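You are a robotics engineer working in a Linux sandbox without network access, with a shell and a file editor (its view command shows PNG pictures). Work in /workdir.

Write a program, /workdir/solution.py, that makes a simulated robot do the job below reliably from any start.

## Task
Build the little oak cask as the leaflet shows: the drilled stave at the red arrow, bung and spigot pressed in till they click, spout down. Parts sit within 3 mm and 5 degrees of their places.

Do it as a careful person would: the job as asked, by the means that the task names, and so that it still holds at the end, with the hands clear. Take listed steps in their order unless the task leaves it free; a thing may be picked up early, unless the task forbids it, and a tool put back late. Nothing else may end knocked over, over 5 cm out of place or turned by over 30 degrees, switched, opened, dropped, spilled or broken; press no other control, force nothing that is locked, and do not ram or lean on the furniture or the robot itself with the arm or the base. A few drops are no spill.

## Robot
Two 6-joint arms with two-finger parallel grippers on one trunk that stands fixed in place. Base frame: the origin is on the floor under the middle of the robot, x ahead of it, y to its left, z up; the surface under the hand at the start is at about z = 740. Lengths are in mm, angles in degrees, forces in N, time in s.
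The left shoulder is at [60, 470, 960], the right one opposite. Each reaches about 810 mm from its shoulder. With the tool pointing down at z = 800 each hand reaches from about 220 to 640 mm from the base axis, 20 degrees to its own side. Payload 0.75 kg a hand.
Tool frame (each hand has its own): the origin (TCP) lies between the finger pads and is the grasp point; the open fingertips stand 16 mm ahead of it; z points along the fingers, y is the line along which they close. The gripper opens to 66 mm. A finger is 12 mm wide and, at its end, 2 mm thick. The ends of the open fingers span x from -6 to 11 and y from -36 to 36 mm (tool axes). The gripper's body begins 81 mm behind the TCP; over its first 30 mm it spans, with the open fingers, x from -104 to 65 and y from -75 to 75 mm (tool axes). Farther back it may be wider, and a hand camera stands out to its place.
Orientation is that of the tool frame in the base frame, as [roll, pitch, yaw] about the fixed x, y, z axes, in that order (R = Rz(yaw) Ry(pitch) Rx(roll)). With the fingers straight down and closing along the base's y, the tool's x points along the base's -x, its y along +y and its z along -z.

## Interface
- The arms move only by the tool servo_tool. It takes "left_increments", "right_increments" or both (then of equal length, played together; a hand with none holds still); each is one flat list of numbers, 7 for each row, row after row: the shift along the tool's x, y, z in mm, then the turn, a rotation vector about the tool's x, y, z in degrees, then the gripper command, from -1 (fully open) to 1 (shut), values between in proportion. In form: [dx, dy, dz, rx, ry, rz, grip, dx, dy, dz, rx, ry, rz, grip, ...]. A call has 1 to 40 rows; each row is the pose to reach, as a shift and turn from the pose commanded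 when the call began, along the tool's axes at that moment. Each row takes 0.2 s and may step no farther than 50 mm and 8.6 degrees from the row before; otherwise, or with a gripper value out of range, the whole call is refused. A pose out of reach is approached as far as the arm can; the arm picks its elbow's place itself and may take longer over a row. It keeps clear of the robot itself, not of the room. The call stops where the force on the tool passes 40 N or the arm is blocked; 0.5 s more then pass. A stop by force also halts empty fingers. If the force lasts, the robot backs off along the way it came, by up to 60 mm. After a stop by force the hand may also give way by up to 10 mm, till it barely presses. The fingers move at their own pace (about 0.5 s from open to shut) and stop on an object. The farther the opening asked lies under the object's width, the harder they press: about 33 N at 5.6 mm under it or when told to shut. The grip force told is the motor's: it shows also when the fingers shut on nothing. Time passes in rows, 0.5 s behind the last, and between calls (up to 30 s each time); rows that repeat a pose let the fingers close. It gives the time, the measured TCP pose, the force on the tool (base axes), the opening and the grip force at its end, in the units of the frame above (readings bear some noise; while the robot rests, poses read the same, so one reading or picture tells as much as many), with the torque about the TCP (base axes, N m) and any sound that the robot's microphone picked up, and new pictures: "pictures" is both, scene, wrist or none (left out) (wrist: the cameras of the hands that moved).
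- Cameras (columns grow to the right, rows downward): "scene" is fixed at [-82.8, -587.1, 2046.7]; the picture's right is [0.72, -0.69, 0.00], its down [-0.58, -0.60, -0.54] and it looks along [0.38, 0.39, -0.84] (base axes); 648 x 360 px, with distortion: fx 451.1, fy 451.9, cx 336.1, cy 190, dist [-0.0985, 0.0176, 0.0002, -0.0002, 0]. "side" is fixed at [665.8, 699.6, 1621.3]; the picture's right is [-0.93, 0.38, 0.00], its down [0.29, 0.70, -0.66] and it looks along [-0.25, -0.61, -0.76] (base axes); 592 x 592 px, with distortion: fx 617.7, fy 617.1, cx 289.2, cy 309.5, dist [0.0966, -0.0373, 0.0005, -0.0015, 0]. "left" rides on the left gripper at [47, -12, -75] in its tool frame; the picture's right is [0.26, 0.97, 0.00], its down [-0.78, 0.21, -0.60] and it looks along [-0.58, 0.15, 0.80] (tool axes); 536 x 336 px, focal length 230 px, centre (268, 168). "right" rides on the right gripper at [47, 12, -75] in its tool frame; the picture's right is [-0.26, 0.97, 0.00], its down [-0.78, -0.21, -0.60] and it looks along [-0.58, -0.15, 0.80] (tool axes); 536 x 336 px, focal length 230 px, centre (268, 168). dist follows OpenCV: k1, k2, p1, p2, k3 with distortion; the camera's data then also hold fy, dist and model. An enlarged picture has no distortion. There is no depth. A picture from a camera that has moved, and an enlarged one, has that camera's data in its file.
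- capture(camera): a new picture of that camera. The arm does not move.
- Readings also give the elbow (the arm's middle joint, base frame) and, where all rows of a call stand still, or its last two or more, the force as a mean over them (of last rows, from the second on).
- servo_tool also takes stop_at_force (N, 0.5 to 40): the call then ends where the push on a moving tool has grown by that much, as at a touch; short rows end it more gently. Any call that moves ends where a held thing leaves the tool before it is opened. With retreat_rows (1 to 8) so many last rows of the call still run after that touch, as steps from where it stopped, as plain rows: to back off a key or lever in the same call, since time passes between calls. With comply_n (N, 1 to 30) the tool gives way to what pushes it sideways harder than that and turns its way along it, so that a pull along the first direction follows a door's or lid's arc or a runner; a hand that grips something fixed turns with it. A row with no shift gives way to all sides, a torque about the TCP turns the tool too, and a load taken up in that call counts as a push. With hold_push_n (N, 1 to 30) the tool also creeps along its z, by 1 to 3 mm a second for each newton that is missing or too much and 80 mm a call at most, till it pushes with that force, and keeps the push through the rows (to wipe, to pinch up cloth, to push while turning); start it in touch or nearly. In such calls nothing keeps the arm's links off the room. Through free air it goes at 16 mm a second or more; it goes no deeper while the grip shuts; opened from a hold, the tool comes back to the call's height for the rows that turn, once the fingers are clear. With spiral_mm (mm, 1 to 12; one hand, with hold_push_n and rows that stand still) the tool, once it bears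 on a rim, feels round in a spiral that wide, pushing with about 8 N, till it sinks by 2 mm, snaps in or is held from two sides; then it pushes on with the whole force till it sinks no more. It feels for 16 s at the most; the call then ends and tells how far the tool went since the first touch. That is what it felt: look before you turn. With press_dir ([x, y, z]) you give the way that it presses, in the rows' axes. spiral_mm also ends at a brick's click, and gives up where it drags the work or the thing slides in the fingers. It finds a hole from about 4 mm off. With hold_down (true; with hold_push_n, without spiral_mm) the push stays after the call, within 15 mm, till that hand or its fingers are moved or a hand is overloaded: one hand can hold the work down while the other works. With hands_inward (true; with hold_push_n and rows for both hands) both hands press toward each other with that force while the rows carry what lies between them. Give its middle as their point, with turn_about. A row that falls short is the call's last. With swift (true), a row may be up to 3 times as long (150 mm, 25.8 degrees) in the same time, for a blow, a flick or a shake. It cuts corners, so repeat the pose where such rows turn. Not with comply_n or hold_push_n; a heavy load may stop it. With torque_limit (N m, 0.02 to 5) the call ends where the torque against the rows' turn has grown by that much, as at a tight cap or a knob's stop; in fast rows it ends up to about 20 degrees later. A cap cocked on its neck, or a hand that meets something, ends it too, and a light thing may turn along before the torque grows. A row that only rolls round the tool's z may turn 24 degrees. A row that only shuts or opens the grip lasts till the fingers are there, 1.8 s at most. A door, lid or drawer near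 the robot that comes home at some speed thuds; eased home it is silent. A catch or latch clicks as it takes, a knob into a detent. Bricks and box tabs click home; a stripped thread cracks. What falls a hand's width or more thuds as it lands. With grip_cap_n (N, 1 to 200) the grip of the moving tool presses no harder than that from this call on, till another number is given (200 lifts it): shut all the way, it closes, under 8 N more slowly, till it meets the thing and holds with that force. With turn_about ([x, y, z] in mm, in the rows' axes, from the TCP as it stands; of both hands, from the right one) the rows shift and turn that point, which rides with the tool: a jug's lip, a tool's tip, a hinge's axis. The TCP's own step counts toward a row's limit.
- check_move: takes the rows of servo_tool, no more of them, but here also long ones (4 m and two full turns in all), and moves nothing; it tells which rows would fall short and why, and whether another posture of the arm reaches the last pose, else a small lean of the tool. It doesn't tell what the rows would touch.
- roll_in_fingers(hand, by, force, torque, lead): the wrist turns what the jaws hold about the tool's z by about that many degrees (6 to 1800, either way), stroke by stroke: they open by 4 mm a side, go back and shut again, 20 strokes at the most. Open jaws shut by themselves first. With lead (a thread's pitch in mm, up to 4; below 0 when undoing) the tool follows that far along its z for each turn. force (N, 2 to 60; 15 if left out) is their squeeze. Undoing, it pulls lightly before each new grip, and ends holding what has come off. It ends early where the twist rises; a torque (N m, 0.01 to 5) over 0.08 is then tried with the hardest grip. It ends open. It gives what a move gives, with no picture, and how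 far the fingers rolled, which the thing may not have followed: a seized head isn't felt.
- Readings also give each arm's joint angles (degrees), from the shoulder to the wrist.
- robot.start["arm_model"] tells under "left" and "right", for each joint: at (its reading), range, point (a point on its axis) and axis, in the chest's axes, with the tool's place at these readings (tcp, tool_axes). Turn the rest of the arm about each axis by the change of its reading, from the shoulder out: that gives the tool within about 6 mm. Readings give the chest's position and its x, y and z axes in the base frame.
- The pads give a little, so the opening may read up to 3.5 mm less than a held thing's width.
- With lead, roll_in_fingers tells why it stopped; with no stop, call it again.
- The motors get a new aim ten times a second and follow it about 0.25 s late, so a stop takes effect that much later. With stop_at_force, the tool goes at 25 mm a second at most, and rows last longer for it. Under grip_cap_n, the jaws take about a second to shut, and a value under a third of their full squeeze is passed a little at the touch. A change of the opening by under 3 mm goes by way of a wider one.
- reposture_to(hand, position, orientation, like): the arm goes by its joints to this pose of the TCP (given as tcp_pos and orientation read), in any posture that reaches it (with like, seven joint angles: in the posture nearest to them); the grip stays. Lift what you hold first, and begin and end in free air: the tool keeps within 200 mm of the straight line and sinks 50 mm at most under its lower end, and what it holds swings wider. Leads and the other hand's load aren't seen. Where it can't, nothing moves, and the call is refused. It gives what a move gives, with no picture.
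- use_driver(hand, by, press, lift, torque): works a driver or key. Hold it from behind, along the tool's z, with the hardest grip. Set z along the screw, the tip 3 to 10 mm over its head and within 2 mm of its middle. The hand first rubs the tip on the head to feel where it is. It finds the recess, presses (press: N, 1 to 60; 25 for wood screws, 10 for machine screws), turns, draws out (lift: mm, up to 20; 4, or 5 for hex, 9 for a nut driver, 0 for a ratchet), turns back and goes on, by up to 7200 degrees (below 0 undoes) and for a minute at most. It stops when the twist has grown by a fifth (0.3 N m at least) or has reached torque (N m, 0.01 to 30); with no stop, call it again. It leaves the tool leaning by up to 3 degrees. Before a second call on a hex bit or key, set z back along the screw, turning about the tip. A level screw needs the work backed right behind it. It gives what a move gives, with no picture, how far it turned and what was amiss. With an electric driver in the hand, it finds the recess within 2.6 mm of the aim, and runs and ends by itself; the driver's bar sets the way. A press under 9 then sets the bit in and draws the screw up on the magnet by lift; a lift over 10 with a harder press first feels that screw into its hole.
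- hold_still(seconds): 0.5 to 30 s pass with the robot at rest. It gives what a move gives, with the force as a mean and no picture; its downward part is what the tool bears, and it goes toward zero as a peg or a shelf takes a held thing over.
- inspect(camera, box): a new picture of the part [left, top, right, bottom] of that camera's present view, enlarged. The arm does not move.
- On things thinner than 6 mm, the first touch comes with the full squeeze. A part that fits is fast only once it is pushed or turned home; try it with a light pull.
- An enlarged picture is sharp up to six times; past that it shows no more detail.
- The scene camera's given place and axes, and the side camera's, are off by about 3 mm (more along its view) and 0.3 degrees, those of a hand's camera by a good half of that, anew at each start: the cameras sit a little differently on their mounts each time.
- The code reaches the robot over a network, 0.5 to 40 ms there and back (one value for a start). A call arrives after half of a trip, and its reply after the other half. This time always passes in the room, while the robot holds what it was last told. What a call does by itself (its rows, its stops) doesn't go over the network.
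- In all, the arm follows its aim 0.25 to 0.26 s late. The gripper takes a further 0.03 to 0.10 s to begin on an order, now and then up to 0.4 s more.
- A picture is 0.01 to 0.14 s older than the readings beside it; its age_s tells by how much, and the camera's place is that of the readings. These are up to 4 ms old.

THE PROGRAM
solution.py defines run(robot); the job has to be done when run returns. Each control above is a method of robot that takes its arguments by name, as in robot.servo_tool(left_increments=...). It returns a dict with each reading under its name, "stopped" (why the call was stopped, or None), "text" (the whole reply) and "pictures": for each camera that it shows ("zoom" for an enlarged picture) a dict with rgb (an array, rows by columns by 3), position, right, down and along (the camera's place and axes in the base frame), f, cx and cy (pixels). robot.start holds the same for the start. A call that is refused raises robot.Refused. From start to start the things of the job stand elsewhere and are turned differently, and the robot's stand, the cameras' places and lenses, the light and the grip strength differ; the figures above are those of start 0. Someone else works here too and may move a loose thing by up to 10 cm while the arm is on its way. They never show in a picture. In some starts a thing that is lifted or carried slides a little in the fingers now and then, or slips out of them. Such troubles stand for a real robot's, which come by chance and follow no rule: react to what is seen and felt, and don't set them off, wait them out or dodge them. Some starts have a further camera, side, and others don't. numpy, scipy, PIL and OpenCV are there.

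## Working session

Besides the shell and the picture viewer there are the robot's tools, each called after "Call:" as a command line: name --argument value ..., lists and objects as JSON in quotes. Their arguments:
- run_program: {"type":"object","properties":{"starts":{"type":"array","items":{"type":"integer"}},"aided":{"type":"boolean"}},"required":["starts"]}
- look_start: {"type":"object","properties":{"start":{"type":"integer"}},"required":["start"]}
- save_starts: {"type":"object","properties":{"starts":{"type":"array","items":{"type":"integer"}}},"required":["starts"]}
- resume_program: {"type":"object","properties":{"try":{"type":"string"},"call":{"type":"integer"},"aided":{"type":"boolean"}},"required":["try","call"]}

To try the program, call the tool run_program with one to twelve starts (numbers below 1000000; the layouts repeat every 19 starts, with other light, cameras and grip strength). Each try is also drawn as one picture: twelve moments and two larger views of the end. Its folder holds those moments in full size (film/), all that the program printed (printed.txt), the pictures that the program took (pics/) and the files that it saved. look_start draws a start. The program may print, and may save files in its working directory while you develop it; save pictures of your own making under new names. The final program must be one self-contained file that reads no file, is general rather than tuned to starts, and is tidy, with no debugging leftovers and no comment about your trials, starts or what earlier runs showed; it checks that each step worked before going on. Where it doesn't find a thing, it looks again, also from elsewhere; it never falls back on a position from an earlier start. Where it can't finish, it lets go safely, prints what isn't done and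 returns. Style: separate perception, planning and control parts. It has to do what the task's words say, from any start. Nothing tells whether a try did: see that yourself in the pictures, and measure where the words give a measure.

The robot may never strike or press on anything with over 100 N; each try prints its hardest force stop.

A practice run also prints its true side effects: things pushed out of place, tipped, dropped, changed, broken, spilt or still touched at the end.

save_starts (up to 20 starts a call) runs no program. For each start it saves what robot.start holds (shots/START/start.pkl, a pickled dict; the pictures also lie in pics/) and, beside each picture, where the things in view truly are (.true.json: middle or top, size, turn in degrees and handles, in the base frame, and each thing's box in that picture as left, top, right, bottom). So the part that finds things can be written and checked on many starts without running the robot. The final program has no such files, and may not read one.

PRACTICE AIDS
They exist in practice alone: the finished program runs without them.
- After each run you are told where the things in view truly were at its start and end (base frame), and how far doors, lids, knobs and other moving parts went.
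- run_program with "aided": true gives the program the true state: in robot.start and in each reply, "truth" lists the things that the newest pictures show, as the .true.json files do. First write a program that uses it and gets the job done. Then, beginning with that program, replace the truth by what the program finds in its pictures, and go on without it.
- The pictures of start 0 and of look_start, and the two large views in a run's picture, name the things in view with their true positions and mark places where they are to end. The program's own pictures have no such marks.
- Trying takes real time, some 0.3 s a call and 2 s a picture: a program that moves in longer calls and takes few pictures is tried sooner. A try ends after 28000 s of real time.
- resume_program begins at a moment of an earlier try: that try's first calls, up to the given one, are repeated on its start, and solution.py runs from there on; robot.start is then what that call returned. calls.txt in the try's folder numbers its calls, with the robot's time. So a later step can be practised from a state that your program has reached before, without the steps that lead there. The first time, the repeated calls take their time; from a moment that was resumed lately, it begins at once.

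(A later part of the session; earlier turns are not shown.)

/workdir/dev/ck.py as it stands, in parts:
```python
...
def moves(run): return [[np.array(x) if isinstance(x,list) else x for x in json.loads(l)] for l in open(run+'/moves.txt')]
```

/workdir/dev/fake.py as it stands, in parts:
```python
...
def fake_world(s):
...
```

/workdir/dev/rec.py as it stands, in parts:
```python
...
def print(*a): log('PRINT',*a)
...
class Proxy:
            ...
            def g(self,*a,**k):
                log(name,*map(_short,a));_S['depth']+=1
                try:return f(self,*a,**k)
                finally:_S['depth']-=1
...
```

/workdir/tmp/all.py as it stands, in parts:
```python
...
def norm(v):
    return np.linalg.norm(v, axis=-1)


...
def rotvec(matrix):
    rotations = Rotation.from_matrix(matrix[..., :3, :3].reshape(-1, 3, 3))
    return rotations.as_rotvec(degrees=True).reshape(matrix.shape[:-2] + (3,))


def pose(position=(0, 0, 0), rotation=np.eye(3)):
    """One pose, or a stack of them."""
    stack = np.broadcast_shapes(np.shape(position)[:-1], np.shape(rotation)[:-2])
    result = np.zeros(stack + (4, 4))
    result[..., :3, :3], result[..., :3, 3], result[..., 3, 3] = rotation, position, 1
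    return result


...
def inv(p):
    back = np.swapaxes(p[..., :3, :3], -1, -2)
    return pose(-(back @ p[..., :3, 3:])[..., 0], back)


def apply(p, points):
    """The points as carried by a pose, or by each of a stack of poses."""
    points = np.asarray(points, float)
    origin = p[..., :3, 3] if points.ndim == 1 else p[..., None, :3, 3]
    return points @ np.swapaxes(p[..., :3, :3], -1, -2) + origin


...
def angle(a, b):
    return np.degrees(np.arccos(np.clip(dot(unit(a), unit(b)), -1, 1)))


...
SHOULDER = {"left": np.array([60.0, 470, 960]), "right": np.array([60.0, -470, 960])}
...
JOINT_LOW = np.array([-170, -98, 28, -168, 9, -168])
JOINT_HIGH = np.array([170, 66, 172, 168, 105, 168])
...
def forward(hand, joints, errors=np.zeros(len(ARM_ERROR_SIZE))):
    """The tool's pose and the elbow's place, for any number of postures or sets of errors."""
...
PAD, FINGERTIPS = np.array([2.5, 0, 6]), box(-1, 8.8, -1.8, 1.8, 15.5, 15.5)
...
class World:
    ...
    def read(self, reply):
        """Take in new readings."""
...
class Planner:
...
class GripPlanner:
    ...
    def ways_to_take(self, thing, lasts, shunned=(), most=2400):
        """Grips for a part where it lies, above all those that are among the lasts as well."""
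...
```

```bash
cd /workdir; ls dev; cat dev/rec.py; cat dev/fake.py; cat dev/ck.py; cat dev/lib.py
```

```text
arms.py
base.py
cfg.json
cheat.pkl
ck.py
crop.py
draw.py
fake.py
gt.py
gt0.pkl
gt1.pkl
gt13.pkl
gt14.pkl
gt15.pkl
gt16.pkl
gt2.pkl
gt3.pkl
gt4.pkl
gt6.pkl
gt7.pkl
gt9.pkl
ins.py
kin.py
kin0.py
kitparams.py
last.sh
late.py
lg.sh
lib.py
meas.py
mem.sh
mk.sh
mock.py
mont.py
ortho.py
pecks.py
prof.py
rec.py
shapefit.py
show.py
sub.py
takes.py


# ---- development only: logging, recording and checkpoints
import os,pickle,time,glob,json,traceback,resource,builtins
CFG=json.load(open('/workdir/dev/cfg.json'))
np.set_printoptions(precision=2,suppress=True,linewidth=200)
_S=dict(n=0,calls=0,clock=0,depth=0);_LOG=open('log.txt','a');_MOV=open('moves.txt','a')
def log(*a): builtins.print(f"{_S['calls']:4d} {_S['clock']:6.1f} {time.process_time():5.0f} "+' '*_S['depth'],*a,file=_LOG,flush=True)
def print(*a): log('PRINT',*a)
_SEEN=Counter();_RT=Counter();_RN=Counter()
class Proxy:
    def __init__(s,r,start): s.r,s.start,s.Refused=r,start,r.Refused
    def __getattr__(s,k):
        def f(**kw):
            _S['calls']+=1;t0=time.time();o=getattr(s.r,k)(**kw);_RT[k]+=time.time()-t0;_RN[k]+=1;_S['clock']=o.get('clock',_S['clock'])
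            if o.get('stopped'):log('STOPPED',k,o['stopped'])
            if 1:
                for l in o['text'].split('\n'):
                    if l.strip() and (k not in('capture','inspect') or 'heard' in l) and not l.startswith(('clock','left_','right_','chest')):
                        key=''.join(c for c in l if c.isalpha())[:60];_SEEN[key]+=1
                        if _SEEN[key]<3 or any(x in l for x in('sound','heard','click','thud')):log('TEXT',l[:260])
            return o
        return f
def _short(a):
    if isinstance(a,Body):return f"{a.name}@{apply(inv(_J.world.kit.pose),a.centre).round()}"
    if isinstance(a,Grip):return f"G({a.hand},w{a.width:.0f},o{a.opening:.0f},c{a.cost:.1f},f{a.family},p{apply(a.pose,PAD).round()},y{a.pose[:3,1].round(2)},z{a.pose[:3,2].round(2)})"
    if isinstance(a,Placing):return f"P(c{a.cost:.1f},s{a.short},o{a.opening:.0f})"
    if isinstance(a,Seat):return f"S({azimuth(a.goal[:3,3]):.0f})"
    if isinstance(a,(str,int,float)):return str(a)
    return '.'
def trace(cls,*names):
    for name in names:
        def wrap(f,name=name):
            def g(self,*a,**k):
                log(name,*map(_short,a));_S['depth']+=1
                try:return f(self,*a,**k)
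                finally:_S['depth']-=1
            return g
        if hasattr(cls,name):setattr(cls,name,wrap(getattr(cls,name)))
trace(Hands,'take','pass_on','push','lay_down');trace(Eyes,'examine','review','find_in_hand');trace(Scout,'take_stock','find_tap_stave');trace(Job,'recover','check_on','dislodge');trace(Insertion,'hover','ease_home','press_home')
_ii=Insertion.__init__
def _init(self,*a):log('insertion',*map(_short,a[1:]),_short(_J.hands.grip_on(a[1])));_ii(self,*a)
Insertion.__init__=_init
_pic=Driver.picture
def _picture(self,camera,around=None):
    _flush();v=_pic(self,camera,around);_S['n']+=1;_S['view']=(self.world,camera,v,_S['n'],[]);return v
Driver.picture=_picture
def _flush():
    if _S.get('view'):
        w,name,v,n,notes=_S.pop('view')
        log(f'v{n} {name} f{v.focal:.0f}',*notes)
        if CFG.get('save',1):
            d=dict(name=name,rgb=cv2.imencode('.jpg',v.rgb,[1,96])[1],f=v.focal,c=v.middle+.5,pose=_S.pop('vpose',v.pose),occ=[(b.name,'palm' if b.shape is PALM else 'limb' if b.shape is LIMB else [k for k in FINGERS if FINGERS[k] is b.shape][0],b.pose) for b in v.occluders],things=_S.pop('things',None) or [(t.name,t.pose,t.holder) for t in w.things],tag='')
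            pickle.dump(d,open(f'v{n:03d}.pkl','wb'))
_loc=locate
def locate(*a,**k):
    _S['fit']=_loc(*a,**k);return _S['fit']
_meas=World._measure
def _measure(self,name,view,body,*a):
    before=inv(self.camera(name))@body.pose;r=_meas(self,name,view,body,*a);f=_S['fit']
    if _S.get('view'):
        d=body.shape.twist(before,inv(self.camera(name))@body.pose) if r else np.zeros(6)
        _S['view'][4].append(f"| {body.name[:5]} {'' if r else 'NO '}{f.score:.0f}/{f.share:.2f}/{f.lead:.0f}"+(f" d{norm(d[:3]):.1f},{norm(d[3:]):.1f}" if r else ''))
        _S['things']=[(t.name,t.pose,t.holder) for t in self.things]
    return r
World._measure=_measure
def _report(tag,thing,seat):
    _flush();rel=inv(seat.at(0))@thing.pose
    log(tag,np.array(seat.miss(thing.pose)),'tip',apply(rel,seat.tip)-seat.tip,'rot',rotvec(rel)[:2],'sd',round(_J.world.doubt_between(thing,seat.tip,seat.host),2))
_wa=Eyes.watch
def _watch(self,thing,seat,*a):
    _report('pre',thing,seat);r=_wa(self,thing,seat,*a);_report('miss' if r else 'miss UNSEEN',thing,seat);return r
Eyes.watch=_watch
_fis=Eyes._fit_in_seat
def _fit(self,seat,views):
    _flush();f=_fis(self,seat,views);log('miss fit',seat.name,len(views),'views',f'{f.score:.0f}/{f.share:.2f}/{f.in_sight:.0f}',np.array(seat.miss(self.world.kit.pose@f.pose)),'home' if seat.is_home(self.world.kit.pose@f.pose) else 'NOT HOME');return f
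Eyes._fit_in_seat=_fit
_le=Driver.lean
def _lean(self,hand,tool,point,force):
    r=_le(self,hand,tool,point,force);log('lean',hand,force.round(1),'F',self.reply[hand+'_force'],'off',(self.world.tool(hand)-tool)[:3,3],'ok' if r else 'CUT');return r
Driver.lean=_lean
_pl=Driver._play
def _play(self,hand,aims,*o):
    _flush();r=_pl(self,hand,aims,*o);R=self.reply
    builtins.print(json.dumps([_S['calls'],hand,self.aim_is_known[hand],*[np.round(x,3).tolist() for x in (self.aim[hand],self.world.joints[hand],R[hand+'_force'],R[hand+'_wrist_torque'],R[hand+'_gripper_width'])]]),file=_MOV,flush=True);return r
Driver._play=_play
_fo=Driver.follow
def _follow(self,hand,path,*a,**k):
    q0=self.world.joints[hand];r=_fo(self,hand,path,*a,**k);path=np.atleast_2d(path)
    builtins.print(json.dumps([_S['calls'],hand,np.round(q0,3).tolist(),np.round(path,3).tolist(),np.round(self.world.joints[hand],3).tolist(),np.round(self.world.joints[OTHER[hand]],3).tolist()]),file=_PAT,flush=True)
    if not r or np.abs(self.world.joints[hand]-path[-1]).max()>3:log('SHORT',hand,self.world.joints[hand]-path[-1],self.reply['text'].replace('\n',' ; ')[:420])
    return r
Driver.follow=_follow;_PAT=open('paths.txt','a')
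def cheat(eyes):
    w=eyes.world
    for n,p in pickle.load(open('/workdir/dev/cheat.pkl','rb'))[int(os.getcwd().split('start')[-1])%19]:w.add(n,KINDS[n].shape,w.kit.pose@p,doubt(2,2))
    eyes.planner.unseen_height=12;return True
if CFG.get('cheat'):Scout.survey=cheat
_gr=Driver.grip
def _grip(self,hand,opening):
    r=_gr(self,hand,opening);log('grip',hand,round(opening,1),'->',r,'F',self.reply[hand+'_force']);return r
Driver.grip=_grip
_add=World.add
def _a(self,name,*a):
    t=_add(self,name,*a);log('add',_short(t));return t
World.add=_a
_fg=World.forget
def _f(self,t):log('forget',_short(t));_fg(self,t)
World.forget=_f
_adv=Job.advance
def _advance(self,seat):
    _flush();w,m=self.world,self.mover
    ck=dict(S={k:_S[k] for k in('n','calls','clock')},w={k:v for k,v in vars(w).items() if k not in('things','kit')},things=[{k:v for k,v in vars(t).items() if k!='shape'} for t in w.things],
        m={k:v for k,v in vars(m).items() if k not in('robot','world','planner','reply','lag')},lag={h:vars(m.lag[h]) for h in HANDS},unseen=self.planner.unseen_height,
        seats=[(w.things.index(s.thing) if s.thing in w.things else None,s.has_clicked) for s in self.seats],tcp=[m.reply[h+'_tcp_pos'] for h in HANDS])
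    if not os.path.exists('start.pkl'):pickle.dump(m.robot.start,open('start.pkl','wb'))
    pickle.dump(ck,open(f"ck{_S['calls']:04d}.pkl",'wb'));log('== CK',seat.name,_short(seat),'seated',sum(t.seated for t in w.things))
    if sum(t.seated for t in w.things)>=CFG.get('stop',99) or time.time()-_T0>CFG.get('limit',1e9) or os.path.exists('STOP'):raise _Stop
    return _adv(self,seat)
Job.advance=_advance;_T0=time.time()
class _Stop(Exception):pass
def restore(J,ck):
    w=J.world;vars(w).update(ck['w']);vars(J.mover).update(ck['m']);J.planner.unseen_height=ck['unseen'];w.things=[]
    for h in ck.get('lag',()):vars(J.mover.lag[h]).update(ck['lag'][h])
    for d in ck['things']:
        t=w.kit if d['name']=='kit' else Thing(d['name'],LEAFLET if d['name']=='leaflet' else KINDS[d['name']].shape,0);vars(t).update(d);w.things.append(t)
    for s,(k,c) in zip(J.seats,ck['seats']):s.thing,s.has_clicked=None if k is None else w.things[k],c
    w.count_as_seated(w.kit,False)
def run(robot):
    global _J
    ck=None
    if CFG.get('resume'):
        ck=pickle.load(open(CFG['resume'],'rb'));start=pickle.load(open(os.path.dirname(CFG['resume'])+'/start.pkl','rb'))
    _J=J=Job(Proxy(robot,start if ck else robot.start))
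    if ck:
        restore(J,ck);_S.update(ck['S'])
        log('resumed',ck['tcp'],[robot.start.get(h+'_tcp_pos') for h in HANDS])
        if 'left_tcp_pos' in robot.start:J.mover._take(robot.start)
        if any(s.thing for s in J.stages[1]):J.stages=J.stages[1:]
    try:
        if CFG.get('exp'):exec(open(CFG['exp']).read(),globals());experiment(J)
        else:
            if ck or J.prepare():J.assemble()
            J.persist(J.withdraw)
    except _Stop:pass
    except Exception:log(traceback.format_exc());builtins.print('EXC',traceback.format_exc()[-300:])
    _flush();log('END',resource.getrusage(0).ru_maxrss//1024,'MB',round(time.time()-_T0),'s',{k:(_RN[k],round(_RT[k])) for k in _RT},os.cpu_count(),cv2.getNumThreads(),{k:v for k,v in os.environ.items() if 'THREADS' in k});builtins.print('seated',sum(t.seated for t in J.world.things),'cpu',round(time.process_time()))
# an offline world for a layout, from the truth (needs dev/lib.py)
def fake_world(s):
    st=pickle.load(open(f'/workdir/shots/{s}/start.pkl','rb'));w=World(st);base=true_base(s)
    w.kit.anchor=pose(base);w._refresh();T={t['name']:t for t in truth(s)};sp=doubt(1,1)
    w.joints=dict(REST)
    run=glob.glob(f'/workdir/runs/01[013]_start{s}')[0];d=pickle.load(open(run+'/v009.pkl','rb'))['things']
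    w.add('leaflet',LEAFLET,w.kit.pose@inv(d[0][1])@d[1][1],sp)
    w.add('stick',STICK,w.kit.pose@pose(STICK_HOLDER),sp);w.add('spigot',SPIGOT,w.kit.pose@pose(SPIGOT_REST),sp)
    for g,t in zip(pickle.load(open(f'/workdir/dev/gt{s}.pkl','rb')),[t for t in truth(s) if 'stave' in t['name']]):
        n='tap stave' if t['name']=='tap stave' else 'stave';w.add(n,KINDS[n].shape,w.kit.pose@g,sp)
    for n,m in [(n,n) for n in HOOPS]+[('lid','cask lid'),('bung','cork bung')]:
        if m in T:
            sh=KINDS[n].shape;R=turn(T[m]['yaw']*Z)@turn((T[m]['tilt'] if n=='bung' else 0)*X)
            w.add(n,sh,pose(np.array(T[m]['centre'])+(Z*2 if n in HOOPS and T[m]['tilt'] else 0))@R@pose(-sh.centre),sp)
    return w
def load_run(run,idx):
    V=[load_view(f'{run}/v{k:03d}.pkl') for k in idx if os.path.exists(f'{run}/v{k:03d}.pkl')]
    for v in V:
        b=inv(v.d['things'][0][1]);v.pose=b@v.pose;v.occluders=[Body(o.name,o.shape,b@o.pose) for o in v.occluders]
    return V,[Body('kit',KIT,np.eye(4)),Body('leaflet',LEAFLET,b@v.d['things'][1][1])]
# load a checkpoint offline (needs dev/lib.py)
_s=open('/workdir/dev/rec.py').read();exec(_s[_s.index('def restore'):_s.index('def run(')])
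def load_ck(f):
    ck=pickle.load(open(f,'rb'));start=pickle.load(open(os.path.dirname(f)+'/start.pkl','rb'))
    class R: pass
    r=R();r.start=start;J=Job(r);restore(J,ck);return J
def moves(run): return [[np.array(x) if isinstance(x,list) else x for x in json.loads(l)] for l in open(run+'/moves.txt')]
import os
os.environ['OPENBLAS_NUM_THREADS']='1'
import glob,pickle,time,sys,json
exec(compile(''.join(open(f).read() for f in sorted(glob.glob('/workdir/src/*.py'))),'/workdir/tmp/all.py','exec'))
open('/workdir/tmp/all.py','w').write(''.join(open(f).read() for f in sorted(glob.glob('/workdir/src/*.py'))))
np.set_printoptions(precision=2,suppress=True,linewidth=170)
exec(open('/workdir/dev/draw.py').read())
def truth(s):
    out={}
    for f in glob.glob(f'/workdir/shots/{s%19}/pics/*.true.json'):
        for t in json.load(open(f))['things']: out[t['name'],tuple(t['centre'])]=t
    return list(out.values())
def true_base(s):
    return [np.array(t['centre'][:2]+[789.5])-[-160,243,0] for t in truth(s) if t['name']=='charred stick'][0]
```

```bash
cd /workdir; for s in 19 20 21 22; do echo "== $s"; n=$(grep -n "insertion spigot" runs/022_start$s/log.txt | tail -1 | cut -d: -f1); tail -n +$n runs/022_start$s/log.txt | grep -vE "^ *[0-9]+ +[0-9.]+ +[0-9]+ +v[0-9]+ " | tail -16 | cut -c1-220; done
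```

```text
== 19
 827 1659.9   422   pre [17.17  1.19  0.28] tip [-17.17   0.39  -1.13] rot [-0.03  0.1 ] sd 2.19
 829 1659.9   422   miss [16.87  1.56  0.53] tip [-16.87   0.66  -1.42] rot [0.37 0.01] sd 0.3
 831 1663.7   422  lean left [3. 0. 0.] F [-5.1, 4.5, -0.4] off [6.66 1.68 1.38] ok
 831 1663.7   422  pre [0.34 2.37 0.62] tip [-0.34  1.7   1.65] rot [-0.47 -0.3 ] sd 2.42
 833 1663.7   424  miss [0.07 2.49 0.53] tip [-0.07  2.04  1.43] rot [-0.05 -0.52] sd 0.36
 833 1663.7   424  press_home
 834 1666.8   424   TEXT heard: snap
 834 1666.8   424   lean left [7. 0. 0.] F [-14.2, 8.7, 0.8] off [3.66 1.03 1.35] ok
 836 1669.7   424  grip left 28.5 -> 28.9 F [-2.6, 5.4, -0.5]
 837 1672.3   424  == CK spigot S(180) seated 16
 837 1672.3   424  review .
 846 1702.8   427   miss fit iron hoop 5 views 141/0.69/318 [0.35 1.39 0.43] home
 846 1702.8   431   miss fit steel hoop 5 views 121/0.59/358 [0.49 0.93 0.32] home
 846 1702.8   431   miss fit brass hoop 5 views 110/0.65/278 [0.24 0.61 0.22] home
 846 1702.8   432   miss fit lid 5 views 141/0.52/521 [0.16 1.68 0.23] home
 848 1717.0   432  END 247 MB 3500 s {'capture': (184, 255), 'reposture_to': (2, 2), 'servo_tool': (423, 2205), 'inspect': (239, 417)} 2 2 {'OPENBLAS_NUM_THREADS': '1', 'OMP_NUM_THREADS': '1'}
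== 20
 980 2070.5   489   miss [16.67  0.96  0.27] tip [-16.67  -0.05   0.96] rot [ 0.06 -0.25] sd 0.29
 982 2074.0   489  lean left [3. 0. 0.] F [-6.7, 5.4, -0.6] off [3.9  2.81 1.77] ok
 982 2074.0   489  pre [3.04 3.53 0.46] tip [-3.04  3.06  1.76] rot [-0.05 -0.13] sd 2.36
 984 2074.0   490  miss [3.09 3.65 0.63] tip [-3.09  2.94  2.17] rot [ 0.35 -0.34] sd 0.35
 984 2074.0   490  press_home
 985 2076.8   490   TEXT heard: snap
 985 2076.8   490   lean left [7. 0. 0.] F [-11.7, 4.7, 0.5] off [3.07 2.65 2.39] ok
 986 2078.2   490  TEXT heard: pop
 987 2079.5   490  grip left 28.5 -> 29.2 F [1.0, -3.9, -1.2]
 988 2081.9   490  == CK spigot S(180) seated 16
 988 2081.9   490  review .
 999 2110.9   495   miss fit iron hoop 6 views 114/0.68/269 [0.26 0.95 0.71] home
 999 2110.9   501   miss fit steel hoop 6 views 138/0.56/446 [0.61 0.78 1.05] home
 999 2110.9   502   miss fit brass hoop 6 views 171/0.59/503 [0.44 0.6  0.81] home
 999 2110.9   503   miss fit lid 6 views 311/0.52/1146 [0.03 1.62 0.63] home
1001 2131.4   503  END 258 MB 3979 s {'capture': (233, 305), 'reposture_to': (2, 2), 'servo_tool': (515, 2559), 'inspect': (251, 413)} 2 2 {'OPENBLAS_NUM_THREADS': '1', 'OMP_NUM_THREADS': '1'}
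== 21
 865 1757.2   475   miss [16.43  2.66  0.17] tip [-16.43   2.18   1.53] rot [-0.16 -0.07] sd 0.34
 867 1760.7   475  lean left [3. 0. 0.] F [-6.0, 4.5, -0.4] off [6.02 1.79 1.49] ok
 867 1760.7   475  pre [0.92 2.57 0.41] tip [-0.92  1.89  1.74] rot [-0.04 -0.39] sd 2.25
 870 1760.7   476  miss [0.89 2.43 0.64] tip [-0.89  1.92  1.48] rot [-0.03 -0.58] sd 0.38
 870 1760.7   476  press_home
 871 1763.8   476   TEXT heard: snap
 871 1763.8   476   lean left [7. 0. 0.] F [-13.6, 7.5, 0.9] off [5.09 2.1  2.03] ok
 873 1766.5   476  TEXT heard: pop
 873 1766.5   476  grip left 28.5 -> 28.1 F [1.2, -3.0, 0.1]
 874 1768.9   476  == CK spigot S(180) seated 16
 874 1768.9   476  review .
 884 1789.4   481   miss fit iron hoop 6 views 104/0.65/256 [0.4  0.66 0.73] home
 884 1789.4   485   miss fit steel hoop 6 views 96/0.59/280 [0.28 0.35 0.29] home
 884 1789.4   487   miss fit brass hoop 6 views 84/0.59/242 [0.21 0.67 0.33] home
 884 1789.4   487   miss fit lid 6 views 170/0.53/618 [0.55 1.24 1.01] home
 886 1809.0   488  END 255 MB 3561 s {'capture': (190, 259), 'reposture_to': (3, 3), 'servo_tool': (444, 2188), 'inspect': (249, 416)} 2 2 {'OPENBLAS_NUM_THREADS': '1', 'OMP_NUM_THREADS': '1'}
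== 22
1048 2140.0   562   miss [17.04  0.97  0.9 ] tip [-17.04  -0.3    0.92] rot [-0.81  0.3 ] sd 0.31
1050 2144.4   562  lean right [ 3.  0. -0.] F [-3.5, -0.6, -1.1] off [ 4.81 -1.42  1.15] ok
1050 2144.4   562  pre [2.34 2.03 0.74] tip [-2.34 -1.64  1.2 ] rot [ 0.6  -0.12] sd 2.09
1052 2144.4   563  miss [2.8  2.32 0.99] tip [-2.8  -1.44  1.81] rot [ 0.75 -0.42] sd 0.34
1052 2144.4   563  press_home
1053 2147.0   563   TEXT heard: snap
1053 2147.0   563   lean right [ 7.  0. -0.] F [-13.4, -6.9, 0.7] off [ 4.5  -2.46  2.63] ok
1054 2148.4   563  TEXT heard: pop
1055 2149.8   563  grip right 28.6 -> 28.1 F [0.6, 1.4, 0.0]
1056 2152.1   563  == CK spigot S(180) seated 16
1056 2152.1   563  review .
1066 2178.7   568   miss fit iron hoop 6 views 119/0.64/301 [1.18 0.82 0.28] home
1066 2178.7   573   miss fit steel hoop 6 views 120/0.55/404 [0.9  0.47 0.53] home
1066 2178.7   575   miss fit brass hoop 6 views 142/0.56/463 [0.26 0.46 0.29] home
1066 2178.7   576   miss fit lid 6 views 168/0.44/906 [-0.18  1.94  0.33] home
1068 2197.7   576  END 281 MB 4361 s {'capture': (242, 313), 'reposture_to': (3, 3), 'servo_tool': (545, 2819), 'inspect': (278, 446)} 2 2 {'OPENBLAS_NUM_THREADS': '1', 'OMP_NUM_THREADS': '1'}
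```

```bash
cd /workdir; cat > tmp/pop.py <<'E'
exec(open('dev/lib.py').read());exec(open('dev/ck.py').read())
for s,c in ((19,834),(20,985),(21,871),(22,1053)):
    print(s)
    for m in moves(f'runs/022_start{s}'):
        if c-4<=m[0]<=c+3:
            h=m[1];a=forward(h,m[3])[0];r=forward(h,m[4])[0]
            print(m[0],h,'aim-read',(m[3]-m[4]),'read',apply(r,PAD),'aim',apply(a,PAD)-apply(r,PAD),rotvec(a@inv(r)),'F',m[5],m[6],m[7])
E
timeout 100 python -u tmp/pop.py
```

```text
19
830 left aim-read [ 0.2  -0.48 -1.42  0.15  0.24  0.26] read [427.64 -21.1  849.89] aim [ 5.18 -4.13 13.73] [-1.29 -0.95  0.07] F [-5.3  8.9  0.1] [-0.07 -0.04 -0.01] 15.0
831 left aim-read [ 1.29 -0.62 -1.43  0.55  0.48 -0.22] read [434.87 -20.42 850.84] aim [15.46  4.29 15.92] [-1.28 -1.32  1.58] F [-5.1  4.5 -0.4] [ 0.01  0.09 -0.06] 15.0
834 left aim-read [ 3.85 -0.77 -1.4   1.33 -0.27  0.21] read [438.73 -21.1  850.89] aim [39.59 20.8  19.26] [-1.32 -2.29  3.2 ] F [-14.2   8.7   0.8] [-0.02  0.34 -0.03] 15.0
835 left aim-read [ 0.14 -1.07 -0.81  0.23 -0.15  0.11] read [436.63 -21.37 850.57] aim [ 4.45 -4.13 16.83] [-1.61 -1.13 -0.09] F [-3.4  6.3 -2. ] [-0.07  0.07 -0.08] 15.0
836 left aim-read [ 0.12 -1.08 -0.76  0.36 -0.2   0.02] read [436.52 -21.37 850.56] aim [ 4.56 -4.13 16.84] [-1.61 -1.23 -0.09] F [-2.6  5.4 -0.5] [-0.01 -0.06  0.01] 28.9
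837 left aim-read [-0.24 -1.99 -0.66 -0.21  0.38  0.26] read [404.51 -21.62 895.75] aim [-1.08 -4.35 23.97] [-2.04 -0.83 -0.23] F [ 5.5 -9.7 -0.4] [-0.01 -0.05 -0.09] 28.9
20
981 left aim-read [ 0.45 -0.84 -0.85 -0.22 -0.17  0.74] read [476.6   21.7  856.06] aim [ 5.93 -2.   13.56] [-1.13 -0.7  -0.07] F [-4.5  7.6  1.1] [ 0.01 -0.03  0.07] 15.0
982 left aim-read [ 1.42 -1.03 -0.97  0.46 -0.04  0.31] read [480.9   24.44 856.75] aim [15.13  5.15 17.76] [-1.29 -1.4   0.99] F [-6.7  5.4 -0.6] [-0.1   0.03 -0.09] 15.0
985 left aim-read [ 3.47 -0.54 -1.86  0.83  0.43  0.44] read [486.98  24.48 857.13] aim [33.05 20.49 18.88] [-0.97 -1.93  3.14] F [-11.7   4.7   0.5] [0.05 0.34 0.03] 15.0
986 left aim-read [ 0.15 -1.46 -0.27  0.49  0.03 -0.01] read [485.88  22.87 857.01] aim [ 3.95 -1.93 18.1 ] [-1.22 -1.29 -0.04] F [ 0.7 -2.3 -2.3] [ 0.02 -0.03  0.03] 15.0
987 left aim-read [ 0.14 -1.44 -0.3   0.48  0.04  0.  ] read [485.88  22.97 857.01] aim [ 3.95 -2.03 18.1 ] [-1.22 -1.29 -0.04] F [ 1.  -3.9 -1.2] [-0.08  0.04 -0.04] 29.2
988 left aim-read [-0.13 -2.36  0.3   0.12 -0.37 -0.35] read [443.18  22.11 897.41] aim [-0.46 -2.88 22.14] [-2.29 -1.03 -0.21] F [ 4.5 -8.  -1.9] [-0.01 -0.03 -0.1 ] 29.2
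21
867 left aim-read [ 1.3  -0.71 -1.19  0.52 -0.01  0.03] read [430.42  32.18 851.75] aim [15.18  2.73 14.83] [-1.33 -1.45  1.05] F [-6.   4.5 -0.4] [ 0.    0.08 -0.01] 15.0
871 left aim-read [ 3.36 -0.61 -1.7   1.   -0.3   0.26] read [436.58  32.45 852.74] aim [33.4  15.02 17.8 ] [-1.49 -2.2   2.61] F [-13.6   7.5   0.9] [ 0.03  0.23 -0.03] 15.0
872 left aim-read [ 0.23 -1.07 -0.86  0.32  0.05  0.07] read [434.97  31.25 852.44] aim [ 5.91 -3.28 16.23] [-1.38 -1.29  0.06] F [ 1.1 -3.7 -0.8] [0.12 0.03 0.01] 15.0
873 left aim-read [ 0.19 -1.07 -0.86  0.34  0.12  0.12] read [435.28  31.24 852.45] aim [ 5.61 -3.27 16.23] [-1.29 -1.29  0.01] F [ 1.2 -3.   0.1] [0.03 0.01 0.04] 28.1
874 left aim-read [-0.13 -1.88 -0.54 -0.06  0.17  0.58] read [403.74  31.08 900.34] aim [ 0.77 -3.83 21.23] [-1.7  -1.14 -0.54] F [ 5.  -7.5 -1.4] [-0.06 -0.06  0.  ] 28.1
22
1049 right aim-read [-0.31 -0.63 -0.87 -0.36 -0.34  0.23] read [426.77 -68.98 849.07] aim [ 6.52  4.06 11.55] [ 1.49 -1.16 -0.16] F [-4.1 -5.8  0.3] [-0.02  0.04 -0.11] 15.1
1050 right aim-read [-1.07 -1.01 -1.11 -0.81  0.15  0.36] read [431.9  -69.59 850.  ] aim [13.64 -1.45 17.03] [ 1.42 -1.75 -1.06] F [-3.5 -0.6 -1.1] [0.03 0.12 0.06] 15.1
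1053 right aim-read [-3.07 -0.37 -1.87 -0.63  0.24 -0.89] read [439.01 -70.49 851.22] aim [ 28.7  -13.39  15.1 ] [ 0.82 -1.73 -2.13] F [-13.4  -6.9   0.7] [ 0.04  0.15 -0.02] 15.1
1054 right aim-read [-0.39 -1.2  -0.45  0.04 -0.17 -0.59] read [437.02 -68.19 851.24] aim [ 5.35  1.91 14.14] [ 1.22 -0.96  0.18] F [ 0.8  2.2 -0.3] [-0.1   0.04 -0.01] 15.1
1055 right aim-read [-0.33 -1.2  -0.46 -0.11 -0.15 -0.1 ] read [437.11 -68.47 851.03] aim [ 5.26  2.19 14.35] [ 1.4  -1.06 -0.12] F [0.6 1.4 0. ] [-0.02  0.03 -0.11] 28.1
1056 right aim-read [ 0.36 -1.85 -0.1  -0.17  0.1  -0.31] read [406.81 -68.39 900.51] aim [-1.08  3.53 17.66] [ 1.34 -1.12  0.64] F [ 4.4  6.6 -2.9] [ 0.06 -0.06  0.01] 28.1
```

```bash
cd /workdir; for s in 26 33 34; do echo "== $s"; n=$(grep -n "seated 10" runs/022_start$s/log.txt | head -1 | cut -d: -f1); tail -n +$n runs/022_start$s/log.txt | grep -E "CK|take |PRINT|push|grip|add|forget" | head -24 | cut -c1-190; done
```

```text
== 26
== 33
 845 1736.7   423  == CK stave S(-144) seated 10
 848 1750.1   431   push stave@[125. 264. -47.] . . .
 851 1758.9   431    grip left 0.0 -> 0.0 F [3.6, -1.3, -1.7]
 862 1783.6   433  == CK stave S(-144) seated 10
 868 1802.5   448   push stave@[128. 277. -44.] . . .
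 871 1813.1   448    grip left 0.0 -> 0.0 F [8.8, -2.3, -3.6]
 885 1841.9   451  == CK stave S(-144) seated 10
 888 1852.4   458   push stave@[128. 277. -45.] . . .
 891 1863.6   459    grip left 0.0 -> 0.0 F [7.1, -0.8, -1.2]
 902 1884.0   460  == CK stave S(-144) seated 10
 905 1891.6   466   push stave@[136. 278. -46.] . . .
 908 1898.4   467    grip left 0.0 -> 0.0 F [-1.4, 0.1, 2.5]
 919 1921.7   468  == CK stave S(-144) seated 10
 922 1931.0   475   push stave@[136. 279. -46.] . . .
 925 1937.6   475    grip left 0.0 -> 0.2 F [8.6, -3.1, -2.8]
 936 1959.1   477  == CK stave S(-144) seated 10
 939 1967.0   483   push stave@[138. 280. -45.] . . .
 942 1973.3   484    grip left 0.0 -> 0.0 F [4.9, -1.8, -1.6]
 954 2001.8   486  == CK stave S(-144) seated 10
 957 2010.5   493   push stave@[138. 293. -46.] . . .
 961 2023.4   493    grip left 0.0 -> 0.0 F [4.8, -0.5, -4.0]
 979 2064.8   499  == CK stave S(-144) seated 10
 982 2079.0   510   push stave@[ 91. 326. -45.] . . .
 985 2085.6   511    grip left 0.0 -> 0.0 F [5.4, -1.6, -2.2]
== 34
 706 1482.0   344  == CK stave S(-144) seated 10
 710 1500.1   350  take stave@[106. 227. -33.] G(left,w34,o64,c7.8,f-1,p[-9.  1. 83.],y[-0.11 -0.9   0.43],z[ 0.86 -0.3  -0.41])
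 716 1515.0   351   grip left 0.0 -> 31.9 F [-9.4, 3.0, 3.1]
 717 1516.3   351   grip left 63.7 -> 63.5 F [-11.4, 2.9, 4.0]
 719 1519.0   351   grip left 0.0 -> 0.0 F [-3.8, 0.9, 2.5]
 721 1521.5   351   grip left 63.7 -> 63.7 F [-2.8, 0.3, 3.1]
 722 1524.0   351  PRINT Setback: the stave wasn't gripped as planned.
 722 1524.0   351   forget stave@[107. 227. -34.]
 736 1555.2   355    add stave@[142. 227. -44.]
 736 1555.2   355  == CK stave S(-144) seated 10
 739 1565.8   359   push stave@[141. 227. -45.] . . .
 742 1575.4   359    grip left 0.0 -> 0.4 F [2.1, -0.6, -4.3]
 753 1598.9   361  == CK stave S(-144) seated 10
 756 1605.0   364   push stave@[141. 227. -45.] . . .
 759 1614.3   364    grip left 0.0 -> 0.0 F [3.6, -1.6, -3.6]
 770 1637.7   366  == CK stave S(-144) seated 10
 779 1658.5   371  PRINT Setback: the stave isn't where it was.
 779 1658.5   371   forget stave@[122. 225. -47.]
 792 1684.2   377    add stave@[148. 226. -43.]
 792 1684.2   377  == CK stave S(-144) seated 10
 795 1694.7   379   push stave@[150. 226. -44.] . . .
 798 1700.8   380    grip left 0.0 -> 0.1 F [8.9, -2.7, -2.6]
 809 1721.5   382  == CK stave S(-144) seated 10
 815 1731.8   389   push stave@[128. 228. -44.] . . .tail: invalid number of lines: ‘+’
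```

```bash
cd /workdir; cat > tmp/far.py <<'E'
exec(open('dev/lib.py').read());exec(open('dev/ck.py').read());exec(open('dev/fake.py').read())
for s in (0,1,2,3,4,6,7,9,13,14,15,16):
    w=fake_world(s);P=Planner(w);G=GripPlanner(P);allt=list(w.things)
    for t in [t for t in allt if 'stave' in t.name]:
        d=norm((t.centre-SHOULDER['left'])[:2])
        if d<615: continue
        w.things=[x for x in allt if 'stave' not in x.name or x is t];out=[]
        for hi,lo in ((66,28),(70,22),(72,20)):
            JOINT_HIGH[1]=hi;JOINT_LOW[2]=lo
            ways=G.ways_to_take(t,[],most=6000);out.append(round(min([g.cost for g in ways],default=99),1))
        print(s,apply(inv(w.kit.pose),t.centre).round(),'d',round(d),'ang',round(min(angle(t.pose[:3,2],(t.centre-SHOULDER['left'])*[1,1,0]),180-angle(t.pose[:3,2],(t.centre-SHOULDER['left'])*[1,1,0]))),'xz',t.pose[2,:3].round(2),out,flush=True)
E
timeout 550 python -u tmp/far.py
```

```text
0 [154. 328. -34.] d 633 ang 16 xz [ 1.    0.01 -0.08] [np.float64(0.2), np.float64(0.2), np.float64(0.2)]
0 [121.  90. -37.] d 703 ang 28 xz [-0.96 -0.25 -0.15] [np.float64(2.2), np.float64(1.3), np.float64(1.2)]
1 [165. 297. -29.] d 688 ang 5 xz [ 0.31  0.95 -0.08] [np.float64(0.5), np.float64(0.5), np.float64(0.5)]
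1 [ 95. 269. -30.] d 627 ang 38 xz [-0.97  0.16  0.16] [np.float64(1.0), np.float64(0.8), np.float64(0.7)]
1 [107. 210. -24.] d 656 ang 86 xz [-0.99  0.09  0.11] [np.float64(2.8), np.float64(2.7), np.float64(2.7)]
2 [149. 229. -35.] d 642 ang 64 xz [ 1.   -0.06 -0.07] [np.float64(1.7), np.float64(1.1), np.float64(0.9)]
2 [119.  81. -33.] d 679 ang 30 xz [ 0.99  0.13 -0.08] [np.float64(0.6), np.float64(0.4), np.float64(0.2)]
3 [128. 156.  -2.] d 700 ang 51 xz [-0.9   0.03  0.44] [np.float64(2.7), np.float64(1.6), np.float64(1.2)]
4 [138. 284. -41.] d 616 ang 70 xz [ 1.    0.02 -0.  ] [np.float64(2.2), np.float64(1.4), np.float64(1.2)]
4 [131. 131. -11.] d 665 ang 38 xz [0.95 0.05 0.32] [np.float64(0.2), np.float64(0.2), np.float64(0.2)]
6 [212. 428. -44.] d 671 ang 8 xz [-1.   -0.03 -0.05] [np.float64(1.3), np.float64(1.3), np.float64(1.3)]
6 [193. 369. -41.] d 652 ang 16 xz [ 1.   -0.02  0.01] [np.float64(0.2), np.float64(0.2), np.float64(0.2)]
7 [178. 377. -41.] d 657 ang 37 xz [-0.98  0.21 -0.07] [np.float64(1.2), np.float64(1.0), np.float64(1.0)]
7 [183. 358. -27.] d 666 ang 85 xz [ 0.97 -0.19  0.18] [np.float64(1.4), np.float64(1.2), np.float64(1.0)]
7 [ 93. 183. -34.] d 657 ang 43 xz [-1.   -0.07 -0.04] [np.float64(4.7), np.float64(3.4), np.float64(2.8)]
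7 [ 51. 166. -13.] d 632 ang 72 xz [ 1.    0.01 -0.01] [np.float64(1.1), np.float64(0.9), np.float64(0.7)]
9 [186. 203. -19.] d 683 ang 21 xz [ 0.93 -0.2   0.3 ] [np.float64(0.5), np.float64(0.2), np.float64(0.2)]
9 [185. 111. -22.] d 732 ang 76 xz [ 0.95 -0.01  0.31] [99, np.float64(4.7), np.float64(2.9)]
13 [204. 366. -41.] d 685 ang 41 xz [ 1.   -0.02 -0.  ] [np.float64(1.0), np.float64(0.8), np.float64(0.6)]
13 [ 97. 271. -33.] d 617 ang 57 xz [-1.    0.06 -0.03] [np.float64(1.6), np.float64(1.3), np.float64(1.1)]
13 [161. 196. -28.] d 708 ang 48 xz [ 0.31 -0.95 -0.08] [np.float64(0.9), np.float64(0.6), np.float64(0.4)]
13 [ 63. 199. -22.] d 622 ang 57 xz [ 0.3  -0.96  0.01] [np.float64(2.8), np.float64(2.7), np.float64(2.7)]
14 [120. 425. -41.] d 632 ang 43 xz [ 1.   -0.01 -0.  ] [np.float64(0.3), np.float64(0.2), np.float64(0.2)]
14 [105. 216. -34.] d 671 ang 53 xz [-0.99  0.13 -0.03] [np.float64(4.8), np.float64(3.6), np.float64(3.1)]
14 [ 34. 136.  46.] d 648 ang 90 xz [-0. -0.  1.] [np.float64(0.2), np.float64(0.0), np.float64(0.0)]
15 [106. 227. -34.] d 650 ang 82 xz [-1.   -0.04 -0.05] [np.float64(7.8), np.float64(6.5), np.float64(5.8)]
15 [ 35. 136.  45.] d 622 ang 90 xz [0.01 0.   1.  ] [np.float64(0.0), np.float64(0.0), np.float64(0.0)]
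16 [ 59.  94. -23.] d 623 ang 29 xz [ 0.57 -0.82 -0.01] [np.float64(0.7), np.float64(0.7), np.float64(0.7)]
16 [183. 412. -44.] d 642 ang 54 xz [-0.99  0.12 -0.05] [np.float64(2.3), np.float64(1.9), np.float64(1.8)]
16 [223. 346. -41.] d 688 ang 37 xz [1. 0. 0.] [np.float64(0.9), np.float64(0.5), np.float64(0.4)]
16 [185. 145.  16.] d 708 ang 63 xz [-0.61 -0.04  0.79] [np.float64(2.2), np.float64(1.5), np.float64(1.3)]
```

```bash
cd /workdir; grep -E "CK|take |PRINT|push|forget|dislodge" runs/022_start26/log.txt | grep -vE "CK" | head -44 | cut -c1-150; echo; grep -E "take |PRINT|push|forget|dislodge" runs/022_start28/log.txt | head -18 | cut -c1-150
```

```text
  67  191.3    54  take stick@[-161.  244.   24.] G(left,w17,o35,c0.0,f38,p[-1.  2. 86.],y[-0.87 -0.5   0.  ],z[ 0.43 -0.75 -0.5 ])
 111  266.5    73  take tap stave@[-69. 191.  45.] G(right,w9,o28,c0.2,f284,p[ -2.   0. 135.],y[-1. -0.  0.],z[ 0.   -0.87 -0.5 ])
 148  328.1    89  dislodge stave@[-71. 298.  48.]
 151  337.1    91  PRINT Setback: the stave can be neither gripped nor dragged.
 154  344.2    97  take stave@[-71. 298.  47.] G(left,w12,o30,c0.0,f221,p[ -1.   0. 110.],y[-1. -0.  0.],z[ 0.   -0.26 -0.97])
 198  428.3   116  take stave@[ 34. 244.  46.] G(left,w9,o28,c0.0,f296,p[ -2.   0. 135.],y[-1. -0. -0.],z[ 0.    0.71 -0.71])
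 277  618.4   155  take stave@[ 51. 166. -13.] G(left,w36,o54,c1.1,f-1,p[ 8. -1. 21.],y[ 0.17  0.99 -0.01],z[-0.96  0.17  0.25])
 323  709.3   174  take stave@[ 27. 344. -14.] G(left,w36,o54,c0.2,f54,p[ 8.  0. 30.],y[0. 1. 0.],z[-1.  0. -0.])
 383  819.0   197  take stave@[-133.  134.  -26.] G(left,w36,o55,c0.5,f-1,p[ 0.  0. 60.],y[ 0.   -1.    0.04],z[1.   0.   0.01])
 437  930.8   224  take stave@[-121.  337.  -33.] G(left,w34,o47,c1.6,f-1,p[-3.  1. 80.],y[-0.05 -1.   -0.05],z[ 1.   -0.05 -0.06])
 492 1021.0   246  dislodge stave@[184. 358. -29.]
 495 1027.2   248   push stave@[184. 357. -29.] . . .
 516 1083.7   257  dislodge stave@[187. 346. -30.]
 519 1096.1   259   push stave@[187. 347. -31.] . . .
 539 1143.7   274  take stave@[179. 375. -41.] G(left,w36,o55,c1.3,f-1,p[ 2.  1. 18.],y[-0.19 -0.98 -0.07],z[ 0.8  -0.19  0.57])
 590 1264.9   310  take stave@[ 93. 183. -34.] G(left,w36,o56,c6.8,f-1,p[-7.  1. 27.],y[ 0.03 -0.94  0.33],z[ 0.8  -0.18 -0.58])
 599 1288.1   313  PRINT Setback: the stave has slipped out.
 599 1288.1   313   forget stave@[ 89. 185.  26.]
 616 1321.7   315    forget stave@[176. 300. -39.]
 619 1335.1   329  dislodge stave@[106. 177. -33.]
 622 1343.3   331   push stave@[105. 176. -35.] . . .
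 640 1378.8   336  dislodge stave@[121. 195. -38.]
 643 1383.2   337   push stave@[121. 196. -38.] . . .
 660 1417.8   342  dislodge stave@[123. 199. -39.]
 663 1421.8   343   push stave@[123. 198. -38.] . . .
 680 1450.6   349  dislodge stave@[124. 203. -39.]
 683 1455.0   350   push stave@[124. 203. -39.] . . .
 701 1492.8   357  dislodge stave@[124. 205. -40.]
 704 1498.2   358   push stave@[124. 206. -39.] . . .
 722 1533.5   366  dislodge stave@[128. 186. -39.]
 725 1538.5   367   push stave@[128. 186. -39.] . . .
 744 1583.8   374  dislodge stave@[135. 170. -40.]
 747 1589.9   375   push stave@[137. 170. -39.] . . .
 764 1620.0   383  dislodge stave@[127. 205. -39.]
 767 1625.0   384   push stave@[127. 205. -39.] . . .
 784 1664.6   394  dislodge stave@[128. 192. -38.]
 787 1676.4   395   push stave@[128. 193. -38.] . . .
 805 1714.6   406  dislodge stave@[124. 210. -39.]
 808 1726.2   408   push stave@[122. 208. -40.] . . .
 825 1767.7   421  dislodge stave@[135. 203. -39.]
 828 1781.3   423   push stave@[135. 203. -39.] . . .
 845 1819.0   438  dislodge stave@[137. 186. -39.]
 848 1826.6   440   push stave@[136. 185. -41.] . . .
 865 1869.6   453  dislodge stave@[133. 198. -39.]

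  69  185.8    44  take stick@[-161.  242.   24.] G(left,w17,o35,c0.0,f13,p[ 0.  2. 62.],y[-1.  0.  0.],z[-0.   -0.71 -0.71])
 113  271.7    67  take tap stave@[-71. 190.  47.] G(right,w12,o30,c0.0,f143,p[-1.  0. 86.],y[-1. -0.  0.],z[ 0.   -0.87 -0.5 ])
 150  338.3    88  take stave@[-70. 244.  48.] G(right,w9,o28,c0.3,f283,p[ -2.   0. 135.],y[1. 0. 0.],z[ 0.   -0.87 -0.5 ])
 209  457.8   114  take stave@[ 35. 190.  47.] G(left,w12,o30,c0.0,f152,p[-1.  0. 86.],y[1. 0. 0.],z[ 0.    0.26 -0.97])
 270  574.5   143  take stave@[-103.  346.  -15.] G(left,w36,o54,c0.2,f59,p[ 7.  0. 28.],y[-0. -1. -0.],z[-0.87  0.    0.5 ])
 316  671.0   167  take stave@[  3. 212. -15.] G(left,w36,o54,c0.2,f43,p[ 2.  0. 31.],y[ 0. -1.  0.],z[ 0.97  0.   -0.26])
 391  819.5   196  take stave@[186. 202. -19.] G(left,w36,o54,c0.4,f56,p[ 8.  0. 29.],y[0. 1. 0.],z[-0.97  0.    0.26])
 436  917.0   224  take stave@[-89. 440. -26.] G(left,w36,o54,c0.2,f125,p[ 8.  0. 57.],y[0. 1. 0.],z[-0.97  0.    0.26])
 483  992.2   240  take stave@[ 89. 298. -32.] G(left,w36,o48,c1.5,f40,p[ 2.  0. 30.],y[0. 1. 0.],z[1. 0. 0.])
 529 1081.9   260  take stave@[-101.  450.  -43.] G(left,w34,o53,c0.9,f-1,p[-4. -0. 82.],y[-0.05  1.   -0.03],z[ 1.    0.05 -0.02])
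 570 1156.1   276  dislodge stave@[185. 111. -21.]
 576 1173.2   281   push stave@[175. 122. -42.] . . .
 590 1202.8   286  dislodge stave@[175. 123. -42.]
 593 1210.5   287   push stave@[175. 123. -42.] . . .
 607 1234.1   292  dislodge stave@[172. 123. -41.]
 610 1240.2   294   push stave@[173. 124. -42.] . . .
 624 1265.8   298  dislodge stave@[172. 124. -42.]
 627 1271.5   300  PRINT Setback: the stave can be neither gripped nor dragged.
```

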